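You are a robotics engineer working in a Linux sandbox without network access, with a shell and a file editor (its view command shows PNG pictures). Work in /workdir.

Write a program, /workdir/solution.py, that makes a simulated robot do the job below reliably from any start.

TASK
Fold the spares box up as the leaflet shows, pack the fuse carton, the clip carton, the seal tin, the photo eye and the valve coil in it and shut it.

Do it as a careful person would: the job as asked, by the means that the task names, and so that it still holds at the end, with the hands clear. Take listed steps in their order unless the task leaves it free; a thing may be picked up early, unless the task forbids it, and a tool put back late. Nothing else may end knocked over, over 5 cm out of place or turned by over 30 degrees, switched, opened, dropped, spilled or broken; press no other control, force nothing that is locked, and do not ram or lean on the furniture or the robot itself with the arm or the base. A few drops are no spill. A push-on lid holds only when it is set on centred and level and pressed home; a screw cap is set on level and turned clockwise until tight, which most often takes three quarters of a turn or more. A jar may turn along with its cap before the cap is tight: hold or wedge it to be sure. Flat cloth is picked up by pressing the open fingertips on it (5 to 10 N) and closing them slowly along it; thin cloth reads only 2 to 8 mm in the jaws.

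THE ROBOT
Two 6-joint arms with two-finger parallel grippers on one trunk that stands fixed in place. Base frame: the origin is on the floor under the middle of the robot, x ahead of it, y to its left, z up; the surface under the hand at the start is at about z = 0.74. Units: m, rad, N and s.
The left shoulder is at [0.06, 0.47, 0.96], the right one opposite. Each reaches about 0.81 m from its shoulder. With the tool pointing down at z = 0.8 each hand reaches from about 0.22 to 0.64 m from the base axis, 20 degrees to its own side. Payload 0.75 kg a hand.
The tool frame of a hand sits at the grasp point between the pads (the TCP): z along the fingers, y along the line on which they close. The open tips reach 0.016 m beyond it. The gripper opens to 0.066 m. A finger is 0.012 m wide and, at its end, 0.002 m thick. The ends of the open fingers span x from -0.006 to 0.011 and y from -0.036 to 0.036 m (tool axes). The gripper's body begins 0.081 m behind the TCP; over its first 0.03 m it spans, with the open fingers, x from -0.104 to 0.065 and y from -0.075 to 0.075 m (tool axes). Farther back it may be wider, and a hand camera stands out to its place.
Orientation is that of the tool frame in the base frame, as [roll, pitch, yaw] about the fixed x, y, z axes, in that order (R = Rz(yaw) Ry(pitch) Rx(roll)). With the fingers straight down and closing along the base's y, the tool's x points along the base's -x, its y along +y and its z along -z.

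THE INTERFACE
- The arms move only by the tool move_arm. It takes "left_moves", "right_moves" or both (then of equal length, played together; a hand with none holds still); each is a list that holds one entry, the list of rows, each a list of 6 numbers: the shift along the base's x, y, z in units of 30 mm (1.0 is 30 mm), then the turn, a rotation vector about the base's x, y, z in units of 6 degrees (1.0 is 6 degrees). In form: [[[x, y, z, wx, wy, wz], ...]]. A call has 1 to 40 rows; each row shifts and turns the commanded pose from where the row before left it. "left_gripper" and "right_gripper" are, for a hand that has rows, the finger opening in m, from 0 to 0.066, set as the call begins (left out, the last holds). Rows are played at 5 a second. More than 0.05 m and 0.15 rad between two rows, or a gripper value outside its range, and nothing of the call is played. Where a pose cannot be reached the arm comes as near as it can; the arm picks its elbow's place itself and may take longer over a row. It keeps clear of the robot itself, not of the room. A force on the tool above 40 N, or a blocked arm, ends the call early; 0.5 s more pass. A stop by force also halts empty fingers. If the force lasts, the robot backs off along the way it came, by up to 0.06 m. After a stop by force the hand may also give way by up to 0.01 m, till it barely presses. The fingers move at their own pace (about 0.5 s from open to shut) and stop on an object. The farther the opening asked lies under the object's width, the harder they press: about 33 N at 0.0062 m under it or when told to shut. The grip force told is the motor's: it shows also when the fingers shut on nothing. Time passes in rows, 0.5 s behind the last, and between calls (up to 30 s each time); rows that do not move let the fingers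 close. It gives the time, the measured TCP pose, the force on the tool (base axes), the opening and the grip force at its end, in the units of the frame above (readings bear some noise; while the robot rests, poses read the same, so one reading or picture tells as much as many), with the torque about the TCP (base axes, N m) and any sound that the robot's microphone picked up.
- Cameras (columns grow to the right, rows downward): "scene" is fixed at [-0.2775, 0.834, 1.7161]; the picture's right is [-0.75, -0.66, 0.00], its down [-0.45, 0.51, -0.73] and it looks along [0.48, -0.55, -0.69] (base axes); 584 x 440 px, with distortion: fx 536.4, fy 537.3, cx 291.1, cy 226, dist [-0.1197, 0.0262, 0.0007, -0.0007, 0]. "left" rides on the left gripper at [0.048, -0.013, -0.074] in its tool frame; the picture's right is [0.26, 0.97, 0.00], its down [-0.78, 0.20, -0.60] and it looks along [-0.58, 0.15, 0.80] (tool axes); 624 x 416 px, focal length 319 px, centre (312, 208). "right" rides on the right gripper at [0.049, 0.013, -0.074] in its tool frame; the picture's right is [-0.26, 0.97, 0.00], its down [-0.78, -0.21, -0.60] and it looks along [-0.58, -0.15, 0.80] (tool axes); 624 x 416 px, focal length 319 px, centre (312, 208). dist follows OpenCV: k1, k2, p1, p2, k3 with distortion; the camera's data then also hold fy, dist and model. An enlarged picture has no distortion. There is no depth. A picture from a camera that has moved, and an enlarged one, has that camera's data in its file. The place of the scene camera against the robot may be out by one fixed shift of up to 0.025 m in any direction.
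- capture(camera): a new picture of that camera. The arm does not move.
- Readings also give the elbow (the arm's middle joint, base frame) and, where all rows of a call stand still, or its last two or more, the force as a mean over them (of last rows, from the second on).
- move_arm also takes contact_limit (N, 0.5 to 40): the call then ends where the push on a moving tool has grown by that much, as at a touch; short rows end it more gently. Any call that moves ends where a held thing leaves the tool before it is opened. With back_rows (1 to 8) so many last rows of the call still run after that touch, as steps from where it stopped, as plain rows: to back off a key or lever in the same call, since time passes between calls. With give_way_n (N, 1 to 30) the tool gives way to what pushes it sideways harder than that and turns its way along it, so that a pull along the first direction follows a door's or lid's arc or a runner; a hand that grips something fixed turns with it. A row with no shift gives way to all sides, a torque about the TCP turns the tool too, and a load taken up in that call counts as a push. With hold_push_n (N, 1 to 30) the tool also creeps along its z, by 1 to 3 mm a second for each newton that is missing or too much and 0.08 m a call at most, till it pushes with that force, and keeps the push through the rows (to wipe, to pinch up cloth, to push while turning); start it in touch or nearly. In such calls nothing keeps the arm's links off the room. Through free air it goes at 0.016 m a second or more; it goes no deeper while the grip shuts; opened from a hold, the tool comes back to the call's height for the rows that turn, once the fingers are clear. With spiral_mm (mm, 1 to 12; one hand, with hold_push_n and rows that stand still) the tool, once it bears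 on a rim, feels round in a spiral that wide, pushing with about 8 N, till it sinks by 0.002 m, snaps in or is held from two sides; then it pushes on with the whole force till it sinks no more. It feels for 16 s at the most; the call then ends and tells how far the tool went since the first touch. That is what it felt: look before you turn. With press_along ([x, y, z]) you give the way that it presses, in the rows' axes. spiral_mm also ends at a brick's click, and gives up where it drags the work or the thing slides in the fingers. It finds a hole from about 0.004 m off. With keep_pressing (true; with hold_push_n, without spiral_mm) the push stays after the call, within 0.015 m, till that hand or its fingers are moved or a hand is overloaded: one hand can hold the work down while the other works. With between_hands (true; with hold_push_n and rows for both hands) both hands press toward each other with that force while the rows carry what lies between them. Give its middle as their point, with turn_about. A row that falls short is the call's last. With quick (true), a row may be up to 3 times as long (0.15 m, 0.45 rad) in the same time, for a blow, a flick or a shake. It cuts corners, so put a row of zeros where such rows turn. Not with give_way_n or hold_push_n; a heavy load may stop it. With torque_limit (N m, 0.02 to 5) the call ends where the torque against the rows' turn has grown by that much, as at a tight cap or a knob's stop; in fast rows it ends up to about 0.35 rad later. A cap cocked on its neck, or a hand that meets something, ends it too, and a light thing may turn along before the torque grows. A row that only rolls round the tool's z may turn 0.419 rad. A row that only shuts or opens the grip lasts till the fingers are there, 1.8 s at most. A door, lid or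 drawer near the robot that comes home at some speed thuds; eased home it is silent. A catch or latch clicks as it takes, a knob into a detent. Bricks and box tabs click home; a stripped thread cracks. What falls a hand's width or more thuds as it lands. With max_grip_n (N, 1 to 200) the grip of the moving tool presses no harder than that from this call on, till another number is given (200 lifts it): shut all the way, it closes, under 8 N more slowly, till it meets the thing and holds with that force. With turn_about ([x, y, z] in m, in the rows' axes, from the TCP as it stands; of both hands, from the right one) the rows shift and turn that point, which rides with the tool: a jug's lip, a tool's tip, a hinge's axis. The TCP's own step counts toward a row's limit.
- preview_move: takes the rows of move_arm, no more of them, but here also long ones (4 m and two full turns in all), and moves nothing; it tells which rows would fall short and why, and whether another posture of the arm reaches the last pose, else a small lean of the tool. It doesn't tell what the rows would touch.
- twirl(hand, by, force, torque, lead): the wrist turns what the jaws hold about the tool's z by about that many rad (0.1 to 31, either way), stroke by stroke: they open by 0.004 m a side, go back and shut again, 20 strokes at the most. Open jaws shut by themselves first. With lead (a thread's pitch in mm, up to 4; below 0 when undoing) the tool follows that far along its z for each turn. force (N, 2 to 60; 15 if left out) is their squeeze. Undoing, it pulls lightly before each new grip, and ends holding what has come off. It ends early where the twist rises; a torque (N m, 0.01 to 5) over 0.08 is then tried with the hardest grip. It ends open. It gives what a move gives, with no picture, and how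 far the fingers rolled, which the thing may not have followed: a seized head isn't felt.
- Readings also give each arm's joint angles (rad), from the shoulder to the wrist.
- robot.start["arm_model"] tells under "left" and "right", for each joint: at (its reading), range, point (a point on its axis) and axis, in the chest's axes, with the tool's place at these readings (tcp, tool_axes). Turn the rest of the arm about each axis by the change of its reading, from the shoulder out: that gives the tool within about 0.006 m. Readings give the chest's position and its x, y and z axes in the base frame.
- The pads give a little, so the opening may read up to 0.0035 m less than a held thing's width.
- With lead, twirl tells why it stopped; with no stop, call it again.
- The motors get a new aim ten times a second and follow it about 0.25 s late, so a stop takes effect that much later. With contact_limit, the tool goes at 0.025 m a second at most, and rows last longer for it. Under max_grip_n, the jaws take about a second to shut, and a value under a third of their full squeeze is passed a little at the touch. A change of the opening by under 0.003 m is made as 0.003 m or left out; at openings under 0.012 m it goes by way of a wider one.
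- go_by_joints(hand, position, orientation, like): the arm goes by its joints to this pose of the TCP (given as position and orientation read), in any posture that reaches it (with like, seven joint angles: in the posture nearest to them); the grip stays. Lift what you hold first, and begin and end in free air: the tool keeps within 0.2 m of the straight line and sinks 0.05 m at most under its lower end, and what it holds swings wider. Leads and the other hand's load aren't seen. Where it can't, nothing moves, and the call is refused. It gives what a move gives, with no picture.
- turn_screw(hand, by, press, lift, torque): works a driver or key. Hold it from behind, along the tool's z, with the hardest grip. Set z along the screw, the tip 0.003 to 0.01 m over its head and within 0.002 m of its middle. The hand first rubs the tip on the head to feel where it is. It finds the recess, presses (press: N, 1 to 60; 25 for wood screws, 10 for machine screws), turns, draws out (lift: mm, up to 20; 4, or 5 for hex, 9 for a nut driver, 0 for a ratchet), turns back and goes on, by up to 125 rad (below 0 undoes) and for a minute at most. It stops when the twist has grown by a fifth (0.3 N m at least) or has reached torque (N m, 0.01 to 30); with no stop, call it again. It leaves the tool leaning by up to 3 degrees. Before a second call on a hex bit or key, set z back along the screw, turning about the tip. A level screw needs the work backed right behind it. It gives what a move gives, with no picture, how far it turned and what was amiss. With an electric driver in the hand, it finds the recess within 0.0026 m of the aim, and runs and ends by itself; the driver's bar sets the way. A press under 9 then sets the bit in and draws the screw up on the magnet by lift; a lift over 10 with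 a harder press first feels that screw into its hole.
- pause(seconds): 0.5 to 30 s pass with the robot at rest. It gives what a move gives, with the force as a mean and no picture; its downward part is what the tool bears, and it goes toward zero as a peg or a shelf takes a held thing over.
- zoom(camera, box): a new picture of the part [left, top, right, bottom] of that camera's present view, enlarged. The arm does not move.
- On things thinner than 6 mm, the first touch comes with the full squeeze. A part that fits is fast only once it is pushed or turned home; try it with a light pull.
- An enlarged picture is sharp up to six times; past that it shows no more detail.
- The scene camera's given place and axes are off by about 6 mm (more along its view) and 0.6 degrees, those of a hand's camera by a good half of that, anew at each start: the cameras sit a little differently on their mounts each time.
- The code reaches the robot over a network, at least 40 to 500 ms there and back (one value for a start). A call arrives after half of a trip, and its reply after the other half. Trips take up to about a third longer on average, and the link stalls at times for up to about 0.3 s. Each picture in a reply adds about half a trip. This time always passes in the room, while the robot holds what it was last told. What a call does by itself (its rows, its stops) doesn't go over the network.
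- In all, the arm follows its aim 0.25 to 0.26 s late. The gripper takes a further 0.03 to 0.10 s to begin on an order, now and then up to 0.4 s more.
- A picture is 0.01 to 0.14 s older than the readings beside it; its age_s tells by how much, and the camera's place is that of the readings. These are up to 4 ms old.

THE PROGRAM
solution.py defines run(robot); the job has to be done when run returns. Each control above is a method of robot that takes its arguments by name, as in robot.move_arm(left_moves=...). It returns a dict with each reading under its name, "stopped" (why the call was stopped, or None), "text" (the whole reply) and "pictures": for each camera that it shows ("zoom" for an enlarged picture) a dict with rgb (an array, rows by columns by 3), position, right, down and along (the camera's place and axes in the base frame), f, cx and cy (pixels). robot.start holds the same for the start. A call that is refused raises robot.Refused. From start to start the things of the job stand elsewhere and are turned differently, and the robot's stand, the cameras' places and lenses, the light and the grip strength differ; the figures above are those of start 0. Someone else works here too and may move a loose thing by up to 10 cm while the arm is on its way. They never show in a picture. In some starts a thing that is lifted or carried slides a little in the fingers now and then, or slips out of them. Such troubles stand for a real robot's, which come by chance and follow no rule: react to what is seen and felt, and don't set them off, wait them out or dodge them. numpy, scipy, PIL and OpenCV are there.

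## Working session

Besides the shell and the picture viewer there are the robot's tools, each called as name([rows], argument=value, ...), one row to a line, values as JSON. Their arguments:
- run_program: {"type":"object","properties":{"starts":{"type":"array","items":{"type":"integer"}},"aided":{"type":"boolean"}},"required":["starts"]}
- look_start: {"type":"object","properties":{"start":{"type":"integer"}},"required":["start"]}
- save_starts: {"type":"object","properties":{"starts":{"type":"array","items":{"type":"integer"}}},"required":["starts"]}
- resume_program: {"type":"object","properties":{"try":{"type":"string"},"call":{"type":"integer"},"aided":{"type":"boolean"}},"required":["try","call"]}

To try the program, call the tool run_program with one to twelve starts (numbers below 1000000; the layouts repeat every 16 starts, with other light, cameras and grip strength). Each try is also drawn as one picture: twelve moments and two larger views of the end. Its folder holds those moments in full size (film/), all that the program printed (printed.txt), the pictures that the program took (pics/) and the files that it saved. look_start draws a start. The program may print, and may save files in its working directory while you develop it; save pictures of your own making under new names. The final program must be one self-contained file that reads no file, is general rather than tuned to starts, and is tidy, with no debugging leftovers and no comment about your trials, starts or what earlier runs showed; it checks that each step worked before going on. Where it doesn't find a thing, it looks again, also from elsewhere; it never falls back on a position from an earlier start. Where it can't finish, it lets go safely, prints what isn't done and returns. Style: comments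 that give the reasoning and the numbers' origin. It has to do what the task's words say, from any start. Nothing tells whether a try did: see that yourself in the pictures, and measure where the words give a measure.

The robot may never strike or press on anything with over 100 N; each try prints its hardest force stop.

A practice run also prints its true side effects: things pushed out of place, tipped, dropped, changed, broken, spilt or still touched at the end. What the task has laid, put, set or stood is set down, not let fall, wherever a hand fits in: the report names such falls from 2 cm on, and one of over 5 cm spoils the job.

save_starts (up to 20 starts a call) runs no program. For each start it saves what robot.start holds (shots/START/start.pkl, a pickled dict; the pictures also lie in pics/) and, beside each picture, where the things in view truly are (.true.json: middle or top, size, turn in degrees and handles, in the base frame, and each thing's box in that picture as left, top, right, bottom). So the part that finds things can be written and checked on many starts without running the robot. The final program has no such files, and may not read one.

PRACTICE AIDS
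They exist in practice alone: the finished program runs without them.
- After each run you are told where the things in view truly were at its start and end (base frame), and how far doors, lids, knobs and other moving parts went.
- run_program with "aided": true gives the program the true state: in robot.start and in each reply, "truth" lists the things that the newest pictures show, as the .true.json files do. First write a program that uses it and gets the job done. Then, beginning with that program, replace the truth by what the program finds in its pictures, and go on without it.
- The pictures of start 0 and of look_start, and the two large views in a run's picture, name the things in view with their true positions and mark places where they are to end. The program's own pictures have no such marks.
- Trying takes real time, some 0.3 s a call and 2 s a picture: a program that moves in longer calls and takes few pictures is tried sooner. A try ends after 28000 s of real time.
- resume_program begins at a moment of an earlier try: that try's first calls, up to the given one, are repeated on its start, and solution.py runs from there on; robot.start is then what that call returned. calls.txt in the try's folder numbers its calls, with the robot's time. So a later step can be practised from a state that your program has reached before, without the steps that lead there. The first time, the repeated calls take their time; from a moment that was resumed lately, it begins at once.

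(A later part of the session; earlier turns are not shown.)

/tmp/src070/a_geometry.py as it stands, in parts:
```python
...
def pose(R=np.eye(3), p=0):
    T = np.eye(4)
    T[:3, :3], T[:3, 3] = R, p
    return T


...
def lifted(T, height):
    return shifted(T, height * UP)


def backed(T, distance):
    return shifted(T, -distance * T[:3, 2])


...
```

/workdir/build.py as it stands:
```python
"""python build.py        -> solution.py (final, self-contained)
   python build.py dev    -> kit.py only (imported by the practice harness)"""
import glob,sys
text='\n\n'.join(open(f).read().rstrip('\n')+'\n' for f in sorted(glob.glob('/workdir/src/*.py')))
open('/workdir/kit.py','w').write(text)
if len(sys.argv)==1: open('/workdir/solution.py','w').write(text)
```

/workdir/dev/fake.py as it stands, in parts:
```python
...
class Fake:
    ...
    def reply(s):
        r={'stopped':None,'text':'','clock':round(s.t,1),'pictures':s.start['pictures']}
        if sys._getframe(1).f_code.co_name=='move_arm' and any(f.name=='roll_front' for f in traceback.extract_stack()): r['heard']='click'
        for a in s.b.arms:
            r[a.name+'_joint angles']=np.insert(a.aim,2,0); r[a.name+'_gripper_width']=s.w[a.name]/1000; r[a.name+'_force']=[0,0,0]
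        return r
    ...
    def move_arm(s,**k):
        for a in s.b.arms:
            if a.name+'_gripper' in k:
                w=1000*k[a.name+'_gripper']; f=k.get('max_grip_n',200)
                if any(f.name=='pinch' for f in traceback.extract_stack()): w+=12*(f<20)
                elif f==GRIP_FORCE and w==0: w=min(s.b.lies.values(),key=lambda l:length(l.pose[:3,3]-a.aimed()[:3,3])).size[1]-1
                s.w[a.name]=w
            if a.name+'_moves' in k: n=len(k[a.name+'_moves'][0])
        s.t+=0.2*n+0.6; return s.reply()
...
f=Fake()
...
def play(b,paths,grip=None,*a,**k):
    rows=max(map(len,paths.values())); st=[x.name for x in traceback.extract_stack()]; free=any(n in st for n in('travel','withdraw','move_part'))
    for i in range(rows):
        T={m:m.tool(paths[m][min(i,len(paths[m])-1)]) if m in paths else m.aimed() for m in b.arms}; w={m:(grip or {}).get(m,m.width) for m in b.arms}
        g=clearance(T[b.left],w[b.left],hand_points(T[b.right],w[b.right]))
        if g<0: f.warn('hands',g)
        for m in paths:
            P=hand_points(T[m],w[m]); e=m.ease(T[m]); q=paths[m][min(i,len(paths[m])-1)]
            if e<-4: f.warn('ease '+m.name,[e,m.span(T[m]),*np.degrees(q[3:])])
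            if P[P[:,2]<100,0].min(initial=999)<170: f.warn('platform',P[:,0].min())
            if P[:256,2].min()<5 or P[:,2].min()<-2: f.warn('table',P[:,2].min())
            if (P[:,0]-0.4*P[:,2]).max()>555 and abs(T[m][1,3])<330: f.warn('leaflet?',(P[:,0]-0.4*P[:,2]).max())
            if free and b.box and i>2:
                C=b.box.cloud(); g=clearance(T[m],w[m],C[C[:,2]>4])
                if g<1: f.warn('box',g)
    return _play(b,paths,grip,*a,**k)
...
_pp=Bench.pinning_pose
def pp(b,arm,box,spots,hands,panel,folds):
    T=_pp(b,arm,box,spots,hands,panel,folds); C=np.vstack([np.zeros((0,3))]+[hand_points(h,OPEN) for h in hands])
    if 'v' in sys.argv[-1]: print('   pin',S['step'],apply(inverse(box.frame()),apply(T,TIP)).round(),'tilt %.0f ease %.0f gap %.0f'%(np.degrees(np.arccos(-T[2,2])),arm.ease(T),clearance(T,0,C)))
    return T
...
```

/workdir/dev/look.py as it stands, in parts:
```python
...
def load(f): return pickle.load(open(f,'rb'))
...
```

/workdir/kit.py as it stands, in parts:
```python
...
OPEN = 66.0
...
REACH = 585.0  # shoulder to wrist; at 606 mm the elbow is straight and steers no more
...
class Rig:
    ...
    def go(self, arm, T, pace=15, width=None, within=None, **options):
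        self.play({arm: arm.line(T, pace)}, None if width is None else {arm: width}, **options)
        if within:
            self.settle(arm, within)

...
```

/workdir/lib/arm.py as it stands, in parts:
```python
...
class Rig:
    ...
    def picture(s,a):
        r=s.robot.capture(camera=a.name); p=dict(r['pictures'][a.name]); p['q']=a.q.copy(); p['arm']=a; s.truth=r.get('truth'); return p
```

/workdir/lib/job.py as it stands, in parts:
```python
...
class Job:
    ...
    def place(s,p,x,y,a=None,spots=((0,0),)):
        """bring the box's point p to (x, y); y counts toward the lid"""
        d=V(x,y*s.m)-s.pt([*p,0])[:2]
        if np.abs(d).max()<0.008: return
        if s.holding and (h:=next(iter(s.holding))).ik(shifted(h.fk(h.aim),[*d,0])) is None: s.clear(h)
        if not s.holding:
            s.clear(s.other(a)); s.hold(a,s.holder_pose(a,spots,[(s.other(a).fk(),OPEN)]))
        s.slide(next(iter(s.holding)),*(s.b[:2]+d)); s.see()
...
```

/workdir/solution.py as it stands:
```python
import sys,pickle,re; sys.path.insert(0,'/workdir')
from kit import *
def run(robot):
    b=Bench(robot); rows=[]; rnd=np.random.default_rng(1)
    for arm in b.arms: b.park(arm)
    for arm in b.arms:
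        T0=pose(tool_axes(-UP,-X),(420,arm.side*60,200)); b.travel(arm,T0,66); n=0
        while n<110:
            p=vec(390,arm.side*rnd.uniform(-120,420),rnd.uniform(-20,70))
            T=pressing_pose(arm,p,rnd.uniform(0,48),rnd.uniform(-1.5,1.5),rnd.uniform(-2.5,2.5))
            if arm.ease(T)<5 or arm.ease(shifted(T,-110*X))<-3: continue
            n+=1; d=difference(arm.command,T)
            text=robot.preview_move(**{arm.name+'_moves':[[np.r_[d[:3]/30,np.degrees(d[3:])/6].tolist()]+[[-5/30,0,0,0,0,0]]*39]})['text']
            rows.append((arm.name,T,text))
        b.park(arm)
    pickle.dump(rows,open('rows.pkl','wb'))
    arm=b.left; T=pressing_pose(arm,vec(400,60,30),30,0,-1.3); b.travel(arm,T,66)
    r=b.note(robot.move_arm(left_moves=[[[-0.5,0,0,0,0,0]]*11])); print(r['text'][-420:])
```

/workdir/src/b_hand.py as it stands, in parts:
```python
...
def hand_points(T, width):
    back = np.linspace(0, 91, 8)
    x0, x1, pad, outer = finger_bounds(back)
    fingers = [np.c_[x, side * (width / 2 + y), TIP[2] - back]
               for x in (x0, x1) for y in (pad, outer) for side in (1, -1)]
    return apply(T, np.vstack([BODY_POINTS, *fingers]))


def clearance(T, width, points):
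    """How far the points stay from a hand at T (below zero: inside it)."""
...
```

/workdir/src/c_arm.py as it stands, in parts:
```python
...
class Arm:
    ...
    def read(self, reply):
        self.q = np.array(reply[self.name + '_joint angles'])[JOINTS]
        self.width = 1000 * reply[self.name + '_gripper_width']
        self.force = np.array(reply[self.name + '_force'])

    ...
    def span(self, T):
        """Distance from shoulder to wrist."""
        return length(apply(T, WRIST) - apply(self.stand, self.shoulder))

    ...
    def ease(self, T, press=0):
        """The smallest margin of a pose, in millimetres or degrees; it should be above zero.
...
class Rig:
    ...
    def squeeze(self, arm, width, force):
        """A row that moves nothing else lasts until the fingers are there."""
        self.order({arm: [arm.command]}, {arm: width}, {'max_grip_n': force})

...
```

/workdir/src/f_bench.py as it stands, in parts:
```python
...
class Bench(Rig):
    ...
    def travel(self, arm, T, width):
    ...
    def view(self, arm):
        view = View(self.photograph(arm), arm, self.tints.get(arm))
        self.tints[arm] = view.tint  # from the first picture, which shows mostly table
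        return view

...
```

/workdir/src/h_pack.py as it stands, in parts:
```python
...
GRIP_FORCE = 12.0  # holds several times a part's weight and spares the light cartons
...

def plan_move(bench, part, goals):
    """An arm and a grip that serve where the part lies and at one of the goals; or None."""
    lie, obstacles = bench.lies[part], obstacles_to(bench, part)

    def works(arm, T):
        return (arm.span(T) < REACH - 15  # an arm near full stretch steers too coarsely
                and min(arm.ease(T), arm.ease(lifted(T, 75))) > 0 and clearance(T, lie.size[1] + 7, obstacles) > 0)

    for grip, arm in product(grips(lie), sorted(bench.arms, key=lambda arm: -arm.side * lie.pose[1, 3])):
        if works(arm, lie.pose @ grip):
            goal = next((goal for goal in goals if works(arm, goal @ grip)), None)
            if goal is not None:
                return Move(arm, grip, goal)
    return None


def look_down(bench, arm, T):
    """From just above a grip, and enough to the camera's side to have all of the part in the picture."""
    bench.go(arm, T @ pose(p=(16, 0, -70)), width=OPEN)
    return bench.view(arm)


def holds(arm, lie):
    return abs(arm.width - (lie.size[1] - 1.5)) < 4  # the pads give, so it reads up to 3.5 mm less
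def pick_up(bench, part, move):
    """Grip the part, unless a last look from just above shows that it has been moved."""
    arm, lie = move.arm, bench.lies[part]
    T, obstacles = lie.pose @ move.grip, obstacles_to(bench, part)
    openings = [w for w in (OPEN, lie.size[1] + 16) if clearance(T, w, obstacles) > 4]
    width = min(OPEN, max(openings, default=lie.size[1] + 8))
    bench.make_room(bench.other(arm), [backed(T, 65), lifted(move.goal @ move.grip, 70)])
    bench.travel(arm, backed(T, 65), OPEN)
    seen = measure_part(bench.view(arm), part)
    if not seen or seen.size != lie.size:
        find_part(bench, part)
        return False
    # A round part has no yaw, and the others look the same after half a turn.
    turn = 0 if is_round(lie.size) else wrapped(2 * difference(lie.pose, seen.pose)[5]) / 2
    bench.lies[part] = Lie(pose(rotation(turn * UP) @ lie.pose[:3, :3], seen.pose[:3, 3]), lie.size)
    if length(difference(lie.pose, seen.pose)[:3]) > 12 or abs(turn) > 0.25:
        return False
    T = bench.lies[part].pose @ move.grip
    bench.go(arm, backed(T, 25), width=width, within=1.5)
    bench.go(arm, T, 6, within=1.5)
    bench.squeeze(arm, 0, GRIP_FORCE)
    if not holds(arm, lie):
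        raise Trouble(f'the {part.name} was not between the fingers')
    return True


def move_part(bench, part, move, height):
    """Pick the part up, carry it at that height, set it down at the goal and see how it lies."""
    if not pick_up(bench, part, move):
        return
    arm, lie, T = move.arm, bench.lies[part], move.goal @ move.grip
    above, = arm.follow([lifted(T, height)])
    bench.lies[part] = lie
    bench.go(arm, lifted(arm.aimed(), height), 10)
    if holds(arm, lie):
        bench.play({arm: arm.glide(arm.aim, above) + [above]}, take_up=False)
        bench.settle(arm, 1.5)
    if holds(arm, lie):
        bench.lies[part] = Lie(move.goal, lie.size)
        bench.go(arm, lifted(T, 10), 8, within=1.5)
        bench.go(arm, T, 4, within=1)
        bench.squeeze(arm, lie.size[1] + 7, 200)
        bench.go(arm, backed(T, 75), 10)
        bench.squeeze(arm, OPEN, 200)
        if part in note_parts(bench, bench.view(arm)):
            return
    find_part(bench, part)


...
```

```bash
cd /workdir && cat dev/harness.py && grep -n "ROBOT_FRONT\|bias\|panel=" src/*.py dev/harness.py dev/fake.py
```

```text
"""practice harness: solution.py = 'from dev.harness import *; def run(robot): practise(robot, ...)'"""
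import sys,os,pickle,time,traceback,gzip; sys.path.insert(0,'/workdir')
import numpy as np, kit
from kit import *
np.set_printoptions(linewidth=220,suppress=True,legacy='1.25')
S=dict(every={},bench=None,n=0,last={},shown={},oracle=False,gauge=np.zeros(3),seen=0,scene=True,step='')
class Counter:
    def __init__(s,robot): s._r=robot; s.start=robot.start; s.Refused=robot.Refused
    def __getattr__(s,k):
        f=getattr(s._r,k)
        def g(**kw):
            if S['n']>S.get('cap',1e9): S['cap']=1e9; raise RuntimeError('call cap')
            S['n']+=1; r=f(**kw); S['last']=r; S['every'].update(truth(r)); log_call(k,kw,r); return r
        return g
def log(*a):
    with open('log.txt','a') as f: print(*a,file=f)
def truth(r=None): return {t['name'].replace('spares box ','').replace('spares box','base'):t for t in (r or S['last']).get('truth',[])}
def true_name(n,hand):
    for u,w in ((NEAR,'near'),(FAR,'far')):
        if n.startswith(w): return ('left' if u*hand<0 else 'right')+n[len(w):].replace('wing','lid wing')
    return 'lid flap' if n=='flap' else n
def true_angles(hand,t): return {n:t[true_name(n,hand)]['now'] for n in HINGES if true_name(n,hand) in t}
def true_place(box,t):
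    A=[];B=[]
    for n,p in (('front wall',(0,-END_Y)),('back wall',(0,END_Y)),('near side',(-SIDE_X,0)),('far side',(SIDE_X,0))):
        if true_name(n,box.hand) in t: A.append((p[0]*box.hand,p[1])); B.append(1000*np.array(t[true_name(n,box.hand)]['pivot'][:2]))
    if len(A)<2: return None
    A=np.array(A);B=np.array(B); a=A-A.mean(0); b=B-B.mean(0)
    y=np.arctan2((a[:,0]*b[:,1]-a[:,1]*b[:,0]).sum(),(a*b).sum()); y=box.place[2]+wrapped(y-box.place[2])
    return np.r_[B.mean(0)-rotation(y*UP)[:2,:2]@A.mean(0),y]
def short(n): return ''.join(w[0] for w in n.split()) if ' ' in n else n
def log_call(kind,kw,r):
    b=S['bench']
    if b is None or kind in('capture','zoom'): return
    st=[f.name+':%d'%f.lineno for f in traceback.extract_stack() if f.filename.endswith('kit.py') and f.name not in('send','order','play','note','go','squeeze','pause','until','step','<lambda>','settle')]
    if kind=='pause' and st and st[-1].startswith('photo'): return
    out='%d %.0fs %s'%(S['n'],r.get('clock',0),'>'.join(st[-2:]))+(' pause' if kind=='pause' else '')
    for a in b.arms:
        if a.name+'_moves' in kw:
            a.read(r); T=a.tool(); tips=apply(T,[low_corner(T[:3,:3])+k*a.width/2*Y for k in ((1,-1) if a.width>3 else (0,))])
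            if b.box: tips=apply(inverse(b.box.frame()),tips)
            out+=' | %s %s e%.1f w%.0f/%.0f F%s'%(a.name[0],tips.ravel().round().astype(int).tolist(),length(difference(T,a.aimed())[:3]),a.width,r.get(a.name+'_grip_force',0),a.force.round().astype(int).tolist())
    if b.box:
        t=truth(r); now={short(n):round(v) for n,v in true_angles(b.box.hand,t).items()}
        if 'base' in t: now['B']=(*(np.array(t['base']['centre'])*1000).round().astype(int).tolist(),int(t['base']['yaw']),t['base']['tilt'])
        out+=' '+' '.join('%s=%s'%(k,v) for k,v in now.items() if S['shown'].get(k,0)!=v); S['shown'].update(now)
    log(out.replace(', ',','),r.get('heard') or '',('STOP '+r['stopped'][:70]) if r.get('stopped') else '')
def scene(b):
    t={**S['every'],**truth()}
    if S['scene'] and 'truth' in S['last']: t={**t,**truth(b.robot.capture(camera='scene'))}
    return t
def zoom(b,p=(0,0,30),size=200):
    pic=S['scene_pic']; C=np.stack([pic['right'],pic['down'],pic['along']],1); c=C.T@((b.box.point(p)+TABLE_HEIGHT*UP)/1000-pic['position'])
    u,v=pic['f']*c[:2]/c[2]+(pic['cx'],pic['cy']); h=size/1000*pic['f']/c[2]
    b.robot.zoom(camera='scene',box=[int(max(0,u-h)),int(max(0,v-h*.75)),int(min(583,u+h)),int(min(439,v+h*.75))])
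def dump(kind,**d):
    S['seen']+=1; os.makedirs('data',exist_ok=True); pickle.dump(d,open('data/%03d_%s.pkl'%(S['n'],kind),'wb'))
_init=View.__init__
def init(s,picture,arm,tint=None):
    _init(s,picture,arm,tint); s.raw=dict(picture=picture,camera=s.camera,tint=s.tint,arm=arm.name,q=s.q,errors=arm.errors); s.t=truth(); s.n=S['n']
    if type(S['robot']).__name__!='Fake': dump('view',raw=s.raw,truth=s.t,gauge=S['gauge'],step=S['step'],box=S['bench'].box)
View.__init__=init
_mb=kit.measure_box
def mb(view,box,unsure=()):
    if type(S['robot']).__name__=='Fake': return box
    found=_mb(view,box,unsure); t=scene(S['bench']); true=None
    if t:
        p=true_place(box,t); true=box.changed(true_angles(box.hand,t),None if p is None else p+S['gauge'])
    dump('box',view=view.n,box=box,unsure=list(unsure),true=true,found=found)
    f=found or box; names=[n for n in HINGES if n in unsure or (true and abs(f.angles[n]-true.angles[n])>3)]
    log('  SEE',view.n,'ok' if found else 'NONE',(f.place*[1,1,57.3]).round(1),'err',((f.place-true.place)*[1,1,57.3]).round(1) if true else '',' '.join('%s %.0f'%(n,f.angles[n])+('(%.0f)'%true.angles[n] if true else '') for n in names))
    if S['oracle'] and true:
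        true.angles={n:(v if abs(v)>0.8 else 0.0) for n,v in true.angles.items()}; return true
    return found
kit.measure_box=mb
_mp=kit.measure_part
def mp(view,part):
    if type(S['robot']).__name__=='Fake': return S['robot'].part(view,part)
    lie=_mp(view,part); t=view.t.get(part.name)
    if lie:
        e=''
        if t: e='err %s yaw %.0f'%((lie.pose[:2,3]-1000*np.array(t['centre'][:2])-S['gauge'][:2]).round(1),np.degrees(wrapped(2*(np.arctan2(lie.pose[1,0],lie.pose[0,0])-np.radians(t['yaw'])))/2))
        log('  PART',view.n,part.name,lie.pose[:2,3].round(),lie.size if lie.size!=part.size else '',e)
    return lie
kit.measure_part=mp
_sb=kit.sight_blank
def sb(view,box):
    if type(S['robot']).__name__=='Fake': return Sighting(view.arm,view.q,inverse(on_table(*S['robot'].place))@view.camera,np.eye(6)*1e-8,1-abs(box.hand-Box(S['robot'].place).hand)/2)
    s=_sb(view,box); log('  BLANK',view.n,'share %.2f'%s.share,box.place.round(2)); return s
kit.sight_blank=sb
_tr=Trouble.__init__
def tri(s,*a):
    _tr(s,*a); log('  TROUBLE',a,[f.name+':%d'%f.lineno for f in traceback.extract_stack() if f.filename.endswith('kit.py')][-4:])
Trouble.__init__=tri
_see=Bench.see
def see(b,*a,**k):
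    _see(b,*a,**k)
    if type(S['robot']).__name__!='Fake': checkpoint(b,'c%d'%S['n'],quiet=True)
Bench.see=see
def checkpoint(b,name,quiet=False):
    rb=b.robot; b.robot=None; pickle.dump((b,{k:S[k] for k in('n','gauge','scene_pic','shown')}),open('%s.ckpt'%name,'wb')); b.robot=rb; quiet or log('CKPT',name,'call',S['n'])
def begin(robot,resume=None,oracle=False,scene=True):
    S.update(robot=robot,oracle=oracle,scene=scene)
    if isinstance(resume,list):
        def off(c):
            b,d=pickle.load(open('/workdir/runs/%s/%s.ckpt'%c,'rb')); return sum(abs(a.q-np.array(robot.start[a.name+'_joint angles'])[JOINTS]).sum() for a in b.arms)
        resume=min(resume,key=off); print('resume',resume,round(off(resume),3))
    if resume:
        b,d=pickle.load(open('/workdir/runs/%s/%s.ckpt'%resume,'rb')); S.update(d); b.robot=Counter(robot)
    else: b=Bench(Counter(robot)); S['scene_pic']={k:v for k,v in robot.start['pictures']['scene'].items() if k!='rgb'}
    S['bench']=b
    if type(robot).__name__=='Fake': robot.adopt(b)
    return b
def practise(robot,resume=None,first=0,last=99,oracle=False,scene=True,skip=(),cap=200):
    b=begin(robot,resume,oracle,scene); done=[]; T0=time.time()
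    for k,(what,step,*args) in enumerate(STEPS):
        if k<first or k>last or k in skip: continue
        log('=====',k,what); S['step']=what; n=S['n']; S['cap']=n+cap; t0=time.time()
        try: step(b,*args)
        except Trouble as t:
            print('FAILED',k,what,t); break
        except Exception:
            print('CRASH',k,what,traceback.format_exc()[-700:]); break
        if k==0 and 'truth' in S['last']:
            p=true_place(b.box,{**S['every'],**globals()['scene'](b)}); S['gauge']=np.zeros(3) if p is None else b.box.place-p; log('gauge',S['gauge'].round(3),[a.errors.round(3) for a in b.arms])
        checkpoint(b,k+1); done.append('%d:%d'%(k,S['n']-n))
    S['cap']=1e9; print('real %.0f s'%(time.time()-T0),'calls',' '.join(done),'total',S['n'])
    if last==99:
        b.let_go()
        for a in b.arms: b.park(a)
        b.pause(10)
    if b.box: zoom(b)
    return b
```

```bash
cd /workdir && python - <<'E'
import re
p='src/h_pack.py'; s=open(p).read()
s=s.replace('''def look_down(bench, arm, T):
    """From just above a grip, and enough to the camera's side to have all of the part in the picture."""
    bench.go(arm, T @ pose(p=(16, 0, -70)), width=OPEN)
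    return bench.view(arm)


''','')
s=s.replace('''def plan_move(bench, part, goals):''','''def over(T):
    """Just above a grip, and enough to the camera's side to have all of the part in the picture."""
    return T @ pose(p=(16, 0, -72))


def plan_move(bench, part, goals):''')
s=s.replace('''        return (arm.span(T) < REACH - 15  # an arm near full stretch steers too coarsely
                and min(arm.ease(T), arm.ease(lifted(T, 75))) > 0 and clearance(T, lie.size[1] + 7, obstacles) > 0)''','''        return (arm.span(T) < REACH - 15  # an arm near full stretch steers too coarsely
                and all(arm.ease(there) > 0 for there in (T, over(T), lifted(T, 75)))
                and clearance(T, lie.size[1] + 7, obstacles) > 0)''')
s=s.replace("[backed(T, 65), lifted(move.goal","[over(T), lifted(move.goal").replace("bench.travel(arm, backed(T, 65), OPEN)","bench.travel(arm, over(T), OPEN)")
s=s.replace('''        bench.go(arm, backed(T, 75), 10)
        bench.squeeze(arm, OPEN, 200)
''','''        bench.go(arm, backed(T, 65), 10)
        bench.go(arm, over(T), width=OPEN)
''')
s=s.replace('''    bench.go(arm, backed(T, 25), width=width, within=1.5)
''','''    bench.go(arm, backed(T, 32), width=width, within=1.5)
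''')
open(p,'w').write(s)
p='dev/fake.py'; s=open(p).read()
s=s.replace('''def pp(b,arm,box,spots,hands,panel,folds):
    T=_pp(b,arm,box,spots,hands,panel,folds); C=np.vstack([np.zeros((0,3))]+[hand_points(h,OPEN) for h in hands])
''','''def pp(b,arm,box,shift,spots,hands,folds):
    T=_pp(b,arm,box,shift,spots,hands,folds); C=np.vstack([np.zeros((0,3))]+[hand_points(h,OPEN) for h in hands])
    if T is None: print('   no pin',S['step'],box.place.round(1),shift.round()); return T
''')
s=s.replace('''                elif f==GRIP_FORCE''','''                elif any(f.name=='take_card' for f in traceback.extract_stack()): w=max(w,2)
                elif f==GRIP_FORCE''')
s=s.replace("r[a.name+'_force']=[0,0,0]","r[a.name+'_force']=[0,0,15 if a.load.any() else 0]")
s=s.replace("e=m.ease(T[m]);","e=m.ease(T[m],18 if k.get('push') else 0);")
open(p,'w').write(s)
E
python build.py dev; (for n in 0 1 2 3 4 5 6 7; do echo "== $n"; python dev/fake.py $n 2>&1| tail -14|cut -c1-200; done > /tmp/f1.txt &  for n in 8 9 10 11 12 13 14 15; do echo "== $n"; python dev/fake.py $n 2>&1| tail -14|cut -c1-200; done > /tmp/f2.txt; wait); cat /tmp/f1.txt /tmp/f2.txt
```

```text
== 0
  !! 106 clear the work area pick_up>travel leaflet? 558.9
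  !! 109 clear the work area move_part>pick_up leaflet? 559.5
  !! 112 clear the work area put_aside>move_part leaflet? 570.4
  !! 193 fold up the near side fold_flat>pinch hands -3.9
  !! 263 turn in the near front ear fold_ear hands -0.2
real 16 s calls 0:60 1:62 2:49 3:37 4:25 5:14 6:24 7:14 8:78 9:41 10:38 11:37 12:12 13:22 14:24 15:23 16:21 17:23 18:38 19:8 total 650
sim 1246 s, cpu 16.1 s
== 1
  !! 144 clear the work area pick_up>travel leaflet? 559.4
  !! 147 clear the work area move_part>pick_up leaflet? 572.8
  !! 150 clear the work area put_aside>move_part leaflet? 586.5
  !! 253 turn in the near back ear fold_ear hands -1.4
  !! 375 raise and lock the front wall roll_front>travel ease right [ -7.8 280.2 100.7  38.4 -53.8]
  !! 376 raise and lock the front wall roll_front>arc ease right [ -7.8 324.9 100.7  38.4 -53.8]
  !! 453 crease the far wing fold_flat>pinch hands -7.7
real 17 s calls 0:61 1:99 2:39 3:37 4:25 5:14 6:24 7:14 8:78 9:41 10:37 11:37 12:22 13:23 14:24 15:23 16:21 17:23 18:38 19:8 total 688
sim 1267 s, cpu 17.2 s
== 2
  !! 101 clear the work area pick_up>travel leaflet? 557.2
  !! 104 clear the work area move_part>pick_up leaflet? 557.8
  !! 107 clear the work area put_aside>move_part leaflet? 568.5
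  !! 216 fold up the near side fold_flat>pinch hands -2.6
  !! 286 turn in the near front ear fold_ear hands -0.7
real 18 s calls 0:61 1:94 2:39 3:37 4:25 5:14 6:24 7:14 8:78 9:41 10:38 11:37 12:12 13:22 14:24 15:23 16:21 17:23 18:38 19:8 total 673
sim 1267 s, cpu 17.7 s
== 3
  !! 137 clear the work area pick_up>travel leaflet? 560.5
  !! 140 clear the work area move_part>pick_up leaflet? 560.5
  !! 143 clear the work area put_aside>move_part leaflet? 570.3
  !! 208 fold up the near side fold_flat>pinch hands -2.2
  !! 369 raise and lock the front wall roll_front>arc ease right [ -4.1 371.3  93.2  37.6 -44.1]
real 17 s calls 0:61 1:91 2:39 3:38 4:25 5:14 6:24 7:14 8:78 9:40 10:37 11:37 12:12 13:22 14:25 15:24 16:21 17:23 18:38 19:8 total 671
sim 1294 s, cpu 17.1 s
== 4
  !! 154 clear the work area pick_up>travel leaflet? 556.5
  !! 157 clear the work area move_part>pick_up leaflet? 584.7
  !! 160 clear the work area put_aside>move_part leaflet? 606.5
  !! 240 fold up the near side fold_flat>pinch hands -1.5
  !! 310 turn in the near front ear fold_ear hands -2.5
real 18 s calls 0:60 1:109 2:49 3:37 4:25 5:14 6:24 7:14 8:78 9:41 10:38 11:37 12:12 13:23 14:23 15:23 16:22 17:23 18:37 19:8 total 697
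sim 1300 s, cpu 17.7 s
== 5
  !! 375 raise and lock the front wall roll_front>travel ease right [ -7.  282.6  99.   38.9 -53.2]
  !! 376 raise and lock the front wall roll_front>arc ease right [ -7.  327.4  99.   38.9 -53.2]
  !! 452 crease the far wing fold_flat>pinch hands -1.1
real 18 s calls 0:61 1:98 2:40 3:37 4:25 5:14 6:24 7:14 8:78 9:41 10:37 11:37 12:22 13:23 14:24 15:23 16:21 17:23 18:38 19:8 total 688
sim 1261 s, cpu 18.2 s
== 6
  !! 104 clear the work area pick_up>travel leaflet? 558.7
  !! 107 clear the work area move_part>pick_up leaflet? 562.4
  !! 110 clear the work area put_aside>move_part leaflet? 577.5
  !! 200 fold up the near side fold_flat>pinch hands -1.0
  !! 270 turn in the near front ear fold_ear hands -1.2
real 18 s calls 0:62 1:77 2:39 3:37 4:25 5:14 6:24 7:14 8:78 9:41 10:38 11:37 12:21 13:23 14:24 15:23 16:21 17:23 18:38 19:8 total 667
sim 1269 s, cpu 18.2 s
== 7
  !! 196 fold up the near side fold_flat>pinch hands -4.5
  !! 267 turn in the near front ear fold_ear hands -0.2
  !! 502 pack the fuse carton pick_up>travel leaflet? 564.1
  !! 505 pack the fuse carton move_part>pick_up leaflet? 635.7
  !! 508 pack the fuse carton put_aside>move_part leaflet? 682.6
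real 17 s calls 0:61 1:65 2:48 3:37 4:26 5:14 6:24 7:14 8:78 9:41 10:38 11:37 12:12 13:40 14:24 15:23 16:21 17:23 18:38 19:8 total 672
sim 1275 s, cpu 17.5 s
== 8
  !! 195 fold up the near side fold_flat>pinch hands -3.8
  !! 265 turn in the near front ear fold_ear hands -0.2
real 16 s calls 0:61 1:63 2:49 3:37 4:25 5:14 6:24 7:14 8:78 9:41 10:38 11:37 12:12 13:22 14:24 15:23 16:21 17:23 18:38 19:8 total 652
sim 1210 s, cpu 15.9 s
== 9
CRASH 1 clear the work area ^^^^^^^^^^^^^
  File "/workdir/kit.py", line 1695, in note_parts
    seen = {part: lie for part in PARTS if (lie := measure_part(view, part))}
                                                   ~~~~~~~~~~~~^^^^^^^^^^^^
  File "/workdir/dev/harness.py", line 78, in mp
    if type(S['robot']).__name__=='Fake': return S['robot'].part(view,part)
                                                 ~~~~~~~~~~~~~~~^^^^^^^^^^^
  File "/workdir/dev/fake.py", line 14, in part
    t=s.parts[part.name]; s.__dict__.setdefault('lies',{}); lie=s.b.lies.get(part) or s.lies.get(part) or Lie(on_table(*(1000*np.array(t['centre'][:2])),np.radians(t['yaw'])),part.size)
      ~~~~~~~^^^^^^^^^^^
KeyError: 'seal tin'

real 2 s calls 0:61 total 64
sim 112 s, cpu 2.3 s
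== 10
  TROUBLE ('the fuse carton cannot be moved',) ['pack:1891', 'until:1297', 'step:1884', 'put_aside:1841']
  TROUBLE ('the fuse carton cannot be moved',) ['pack:1891', 'until:1297', 'step:1884', 'put_aside:1841']
  TROUBLE ('the fuse carton cannot be moved',) ['pack:1891', 'until:1297', 'step:1884', 'put_aside:1841']
  TROUBLE ('the fuse carton cannot be moved',) ['pack:1891', 'until:1297', 'step:1884', 'put_aside:1841']
  TROUBLE ('the fuse carton cannot be moved',) ['pack:1891', 'until:1297', 'step:1884', 'put_aside:1841']
  !! 143 fold up the far side press>travel leaflet? 559.5
  !! 144 fold up the far side square>press leaflet? 567.6
  !! 145 fold up the far side square>drag leaflet? 563.5
  !! 211 fold up the near side fold_flat>pinch hands -4.5
  !! 282 turn in the near front ear fold_ear hands -0.3
FAILED 13 pack the fuse carton the fuse carton cannot be moved
real 18 s calls 0:61 1:78 2:50 3:37 4:26 5:14 6:24 7:14 8:78 9:41 10:38 11:37 12:12 total 646
sim 1165 s, cpu 18.3 s
== 11
  !! 237 turn in the near front ear fold_ear hands -1.7
  !! 322 raise and lock the front wall roll_front>travel ease right [ -6.6 283.9  98.2  39.2 -52.8]
  !! 323 raise and lock the front wall roll_front>arc ease right [ -6.6 328.6  98.2  39.2 -52.8]
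  !! 399 crease the far wing fold_flat>pinch hands -1.0
real 17 s calls 0:61 1:45 2:39 3:37 4:25 5:14 6:24 7:14 8:79 9:41 10:37 11:37 12:22 13:23 14:24 15:23 16:21 17:23 18:38 19:8 total 635
sim 1216 s, cpu 17.2 s
== 12
  !! 212 fold up the near side fold_flat>pinch hands -3.8
  !! 282 turn in the near front ear fold_ear hands -0.2
real 17 s calls 0:61 1:82 2:47 3:37 4:25 5:14 6:24 7:14 8:78 9:41 10:38 11:37 12:12 13:22 14:24 15:24 16:21 17:23 18:38 19:8 total 670
sim 1281 s, cpu 17.1 s
== 13
  !! 102 clear the work area pick_up>travel leaflet? 566.8
  !! 105 clear the work area move_part>pick_up leaflet? 581.4
  !! 108 clear the work area put_aside>move_part leaflet? 596.0
  !! 179 fold up the near side fold_flat>pinch hands -2.0
  !! 249 turn in the near front ear fold_ear hands -1.2
  !! 566 pack the photo eye pack>move_part leaflet? 558.7
real 17 s calls 0:60 1:57 2:40 3:37 4:25 5:14 6:24 7:14 8:78 9:41 10:38 11:37 12:21 13:23 14:24 15:23 16:21 17:23 18:38 19:8 total 646
sim 1197 s, cpu 16.9 s
== 14
  !! 181 fold up the near side fold_flat>pinch hands -3.9
  !! 251 turn in the near front ear fold_ear hands -0.2
real 18 s calls 0:60 1:51 2:48 3:37 4:25 5:14 6:24 7:14 8:78 9:41 10:38 11:37 12:12 13:22 14:25 15:23 16:21 17:23 18:38 19:8 total 639
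sim 1204 s, cpu 17.8 s
== 15
  !! 76 clear the work area move_part>pick_up leaflet? 557.3
  !! 79 clear the work area put_aside>move_part leaflet? 575.0
  !! 183 fold up the near side fold_flat>pinch hands -1.5
real 18 s calls 0:61 1:67 2:39 3:37 4:25 5:14 6:24 7:14 8:78 9:40 10:37 11:37 12:12 13:22 14:24 15:23 16:21 17:23 18:38 19:8 total 644
sim 1249 s, cpu 17.8 s
```

```bash
cd /workdir && python - <<'E'
import json,glob
import numpy as np
for n in range(16):
    t={t['name']:t for f in glob.glob(f'shots/{n}/pics/*.true.json') for t in json.load(open(f))['things']}
    print(n,' '.join('%s(%d,%d,%d)'%(k.split()[0],1000*v['centre'][0],1000*v['centre'][1],v['yaw']) for k,v in t.items() if 'centre' in v and not k.startswith('spares')))
E
ls shots/10/pics
```

```text
0 fuse(448,-277,168) clip(494,445,-136) seal(476,-349,14) photo(540,-206,-29) valve(296,437,-29)
1 fuse(576,-222,39) clip(417,423,-179) seal(424,-301,16) photo(284,-235,-31) valve(559,389,42)
2 fuse(383,-287,-97) clip(562,375,79) seal(538,-311,-177) photo(584,-224,178) valve(451,382,46)
3 fuse(254,-302,14) clip(547,413,-56) seal(543,-212,110) photo(420,-261,-46) valve(414,388,-31)
4 fuse(300,-329,-172) clip(599,202,-163) seal(333,-481,68) photo(373,-324,76) valve(391,302,-29)
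5 fuse(410,-337,-142) clip(362,380,63) seal(274,-244,174) photo(494,-239,113) valve(474,422,74)
6 fuse(400,-461,-78) clip(567,248,-36) seal(503,-483,-149) photo(551,-218,-134) valve(404,331,119)
7 fuse(679,-224,23) clip(382,374,-86) seal(428,-314,-85) photo(288,-346,-147) valve(285,306,171)
8 fuse(519,-382,-179) clip(431,300,-23) seal(404,-389,163) photo(282,-557,-131) valve(247,211,90)
9 fuse(321,-367,-157) clip(256,324,84) photo(453,-286,78) valve(350,328,132)
10 fuse(650,-275,112) clip(358,508,-137) seal(653,-134,9) photo(448,-248,-25) valve(510,444,-155)
11 fuse(276,-375,173) clip(503,367,153) seal(360,-444,49) photo(474,-428,-69) valve(455,280,-75)
12 fuse(377,-385,145) clip(519,390,68) seal(392,-298,28) photo(292,-258,-175) valve(422,340,-94)
13 fuse(612,-529,93) clip(483,383,167) seal(392,-496,144) photo(585,-427,141) valve(579,172,131)
14 fuse(390,-231,-70) clip(270,437,-74) seal(545,-378,40) photo(261,-261,47) valve(430,508,-180)
15 fuse(330,-281,-2) clip(584,428,102) seal(427,-426,-4) photo(539,-320,-76) valve(288,282,-108)
000_left.json
000_left.png
000_left.true.json
000_right.json
000_right.png
000_right.true.json
000_scene.json
000_scene.png
000_scene.true.json
```

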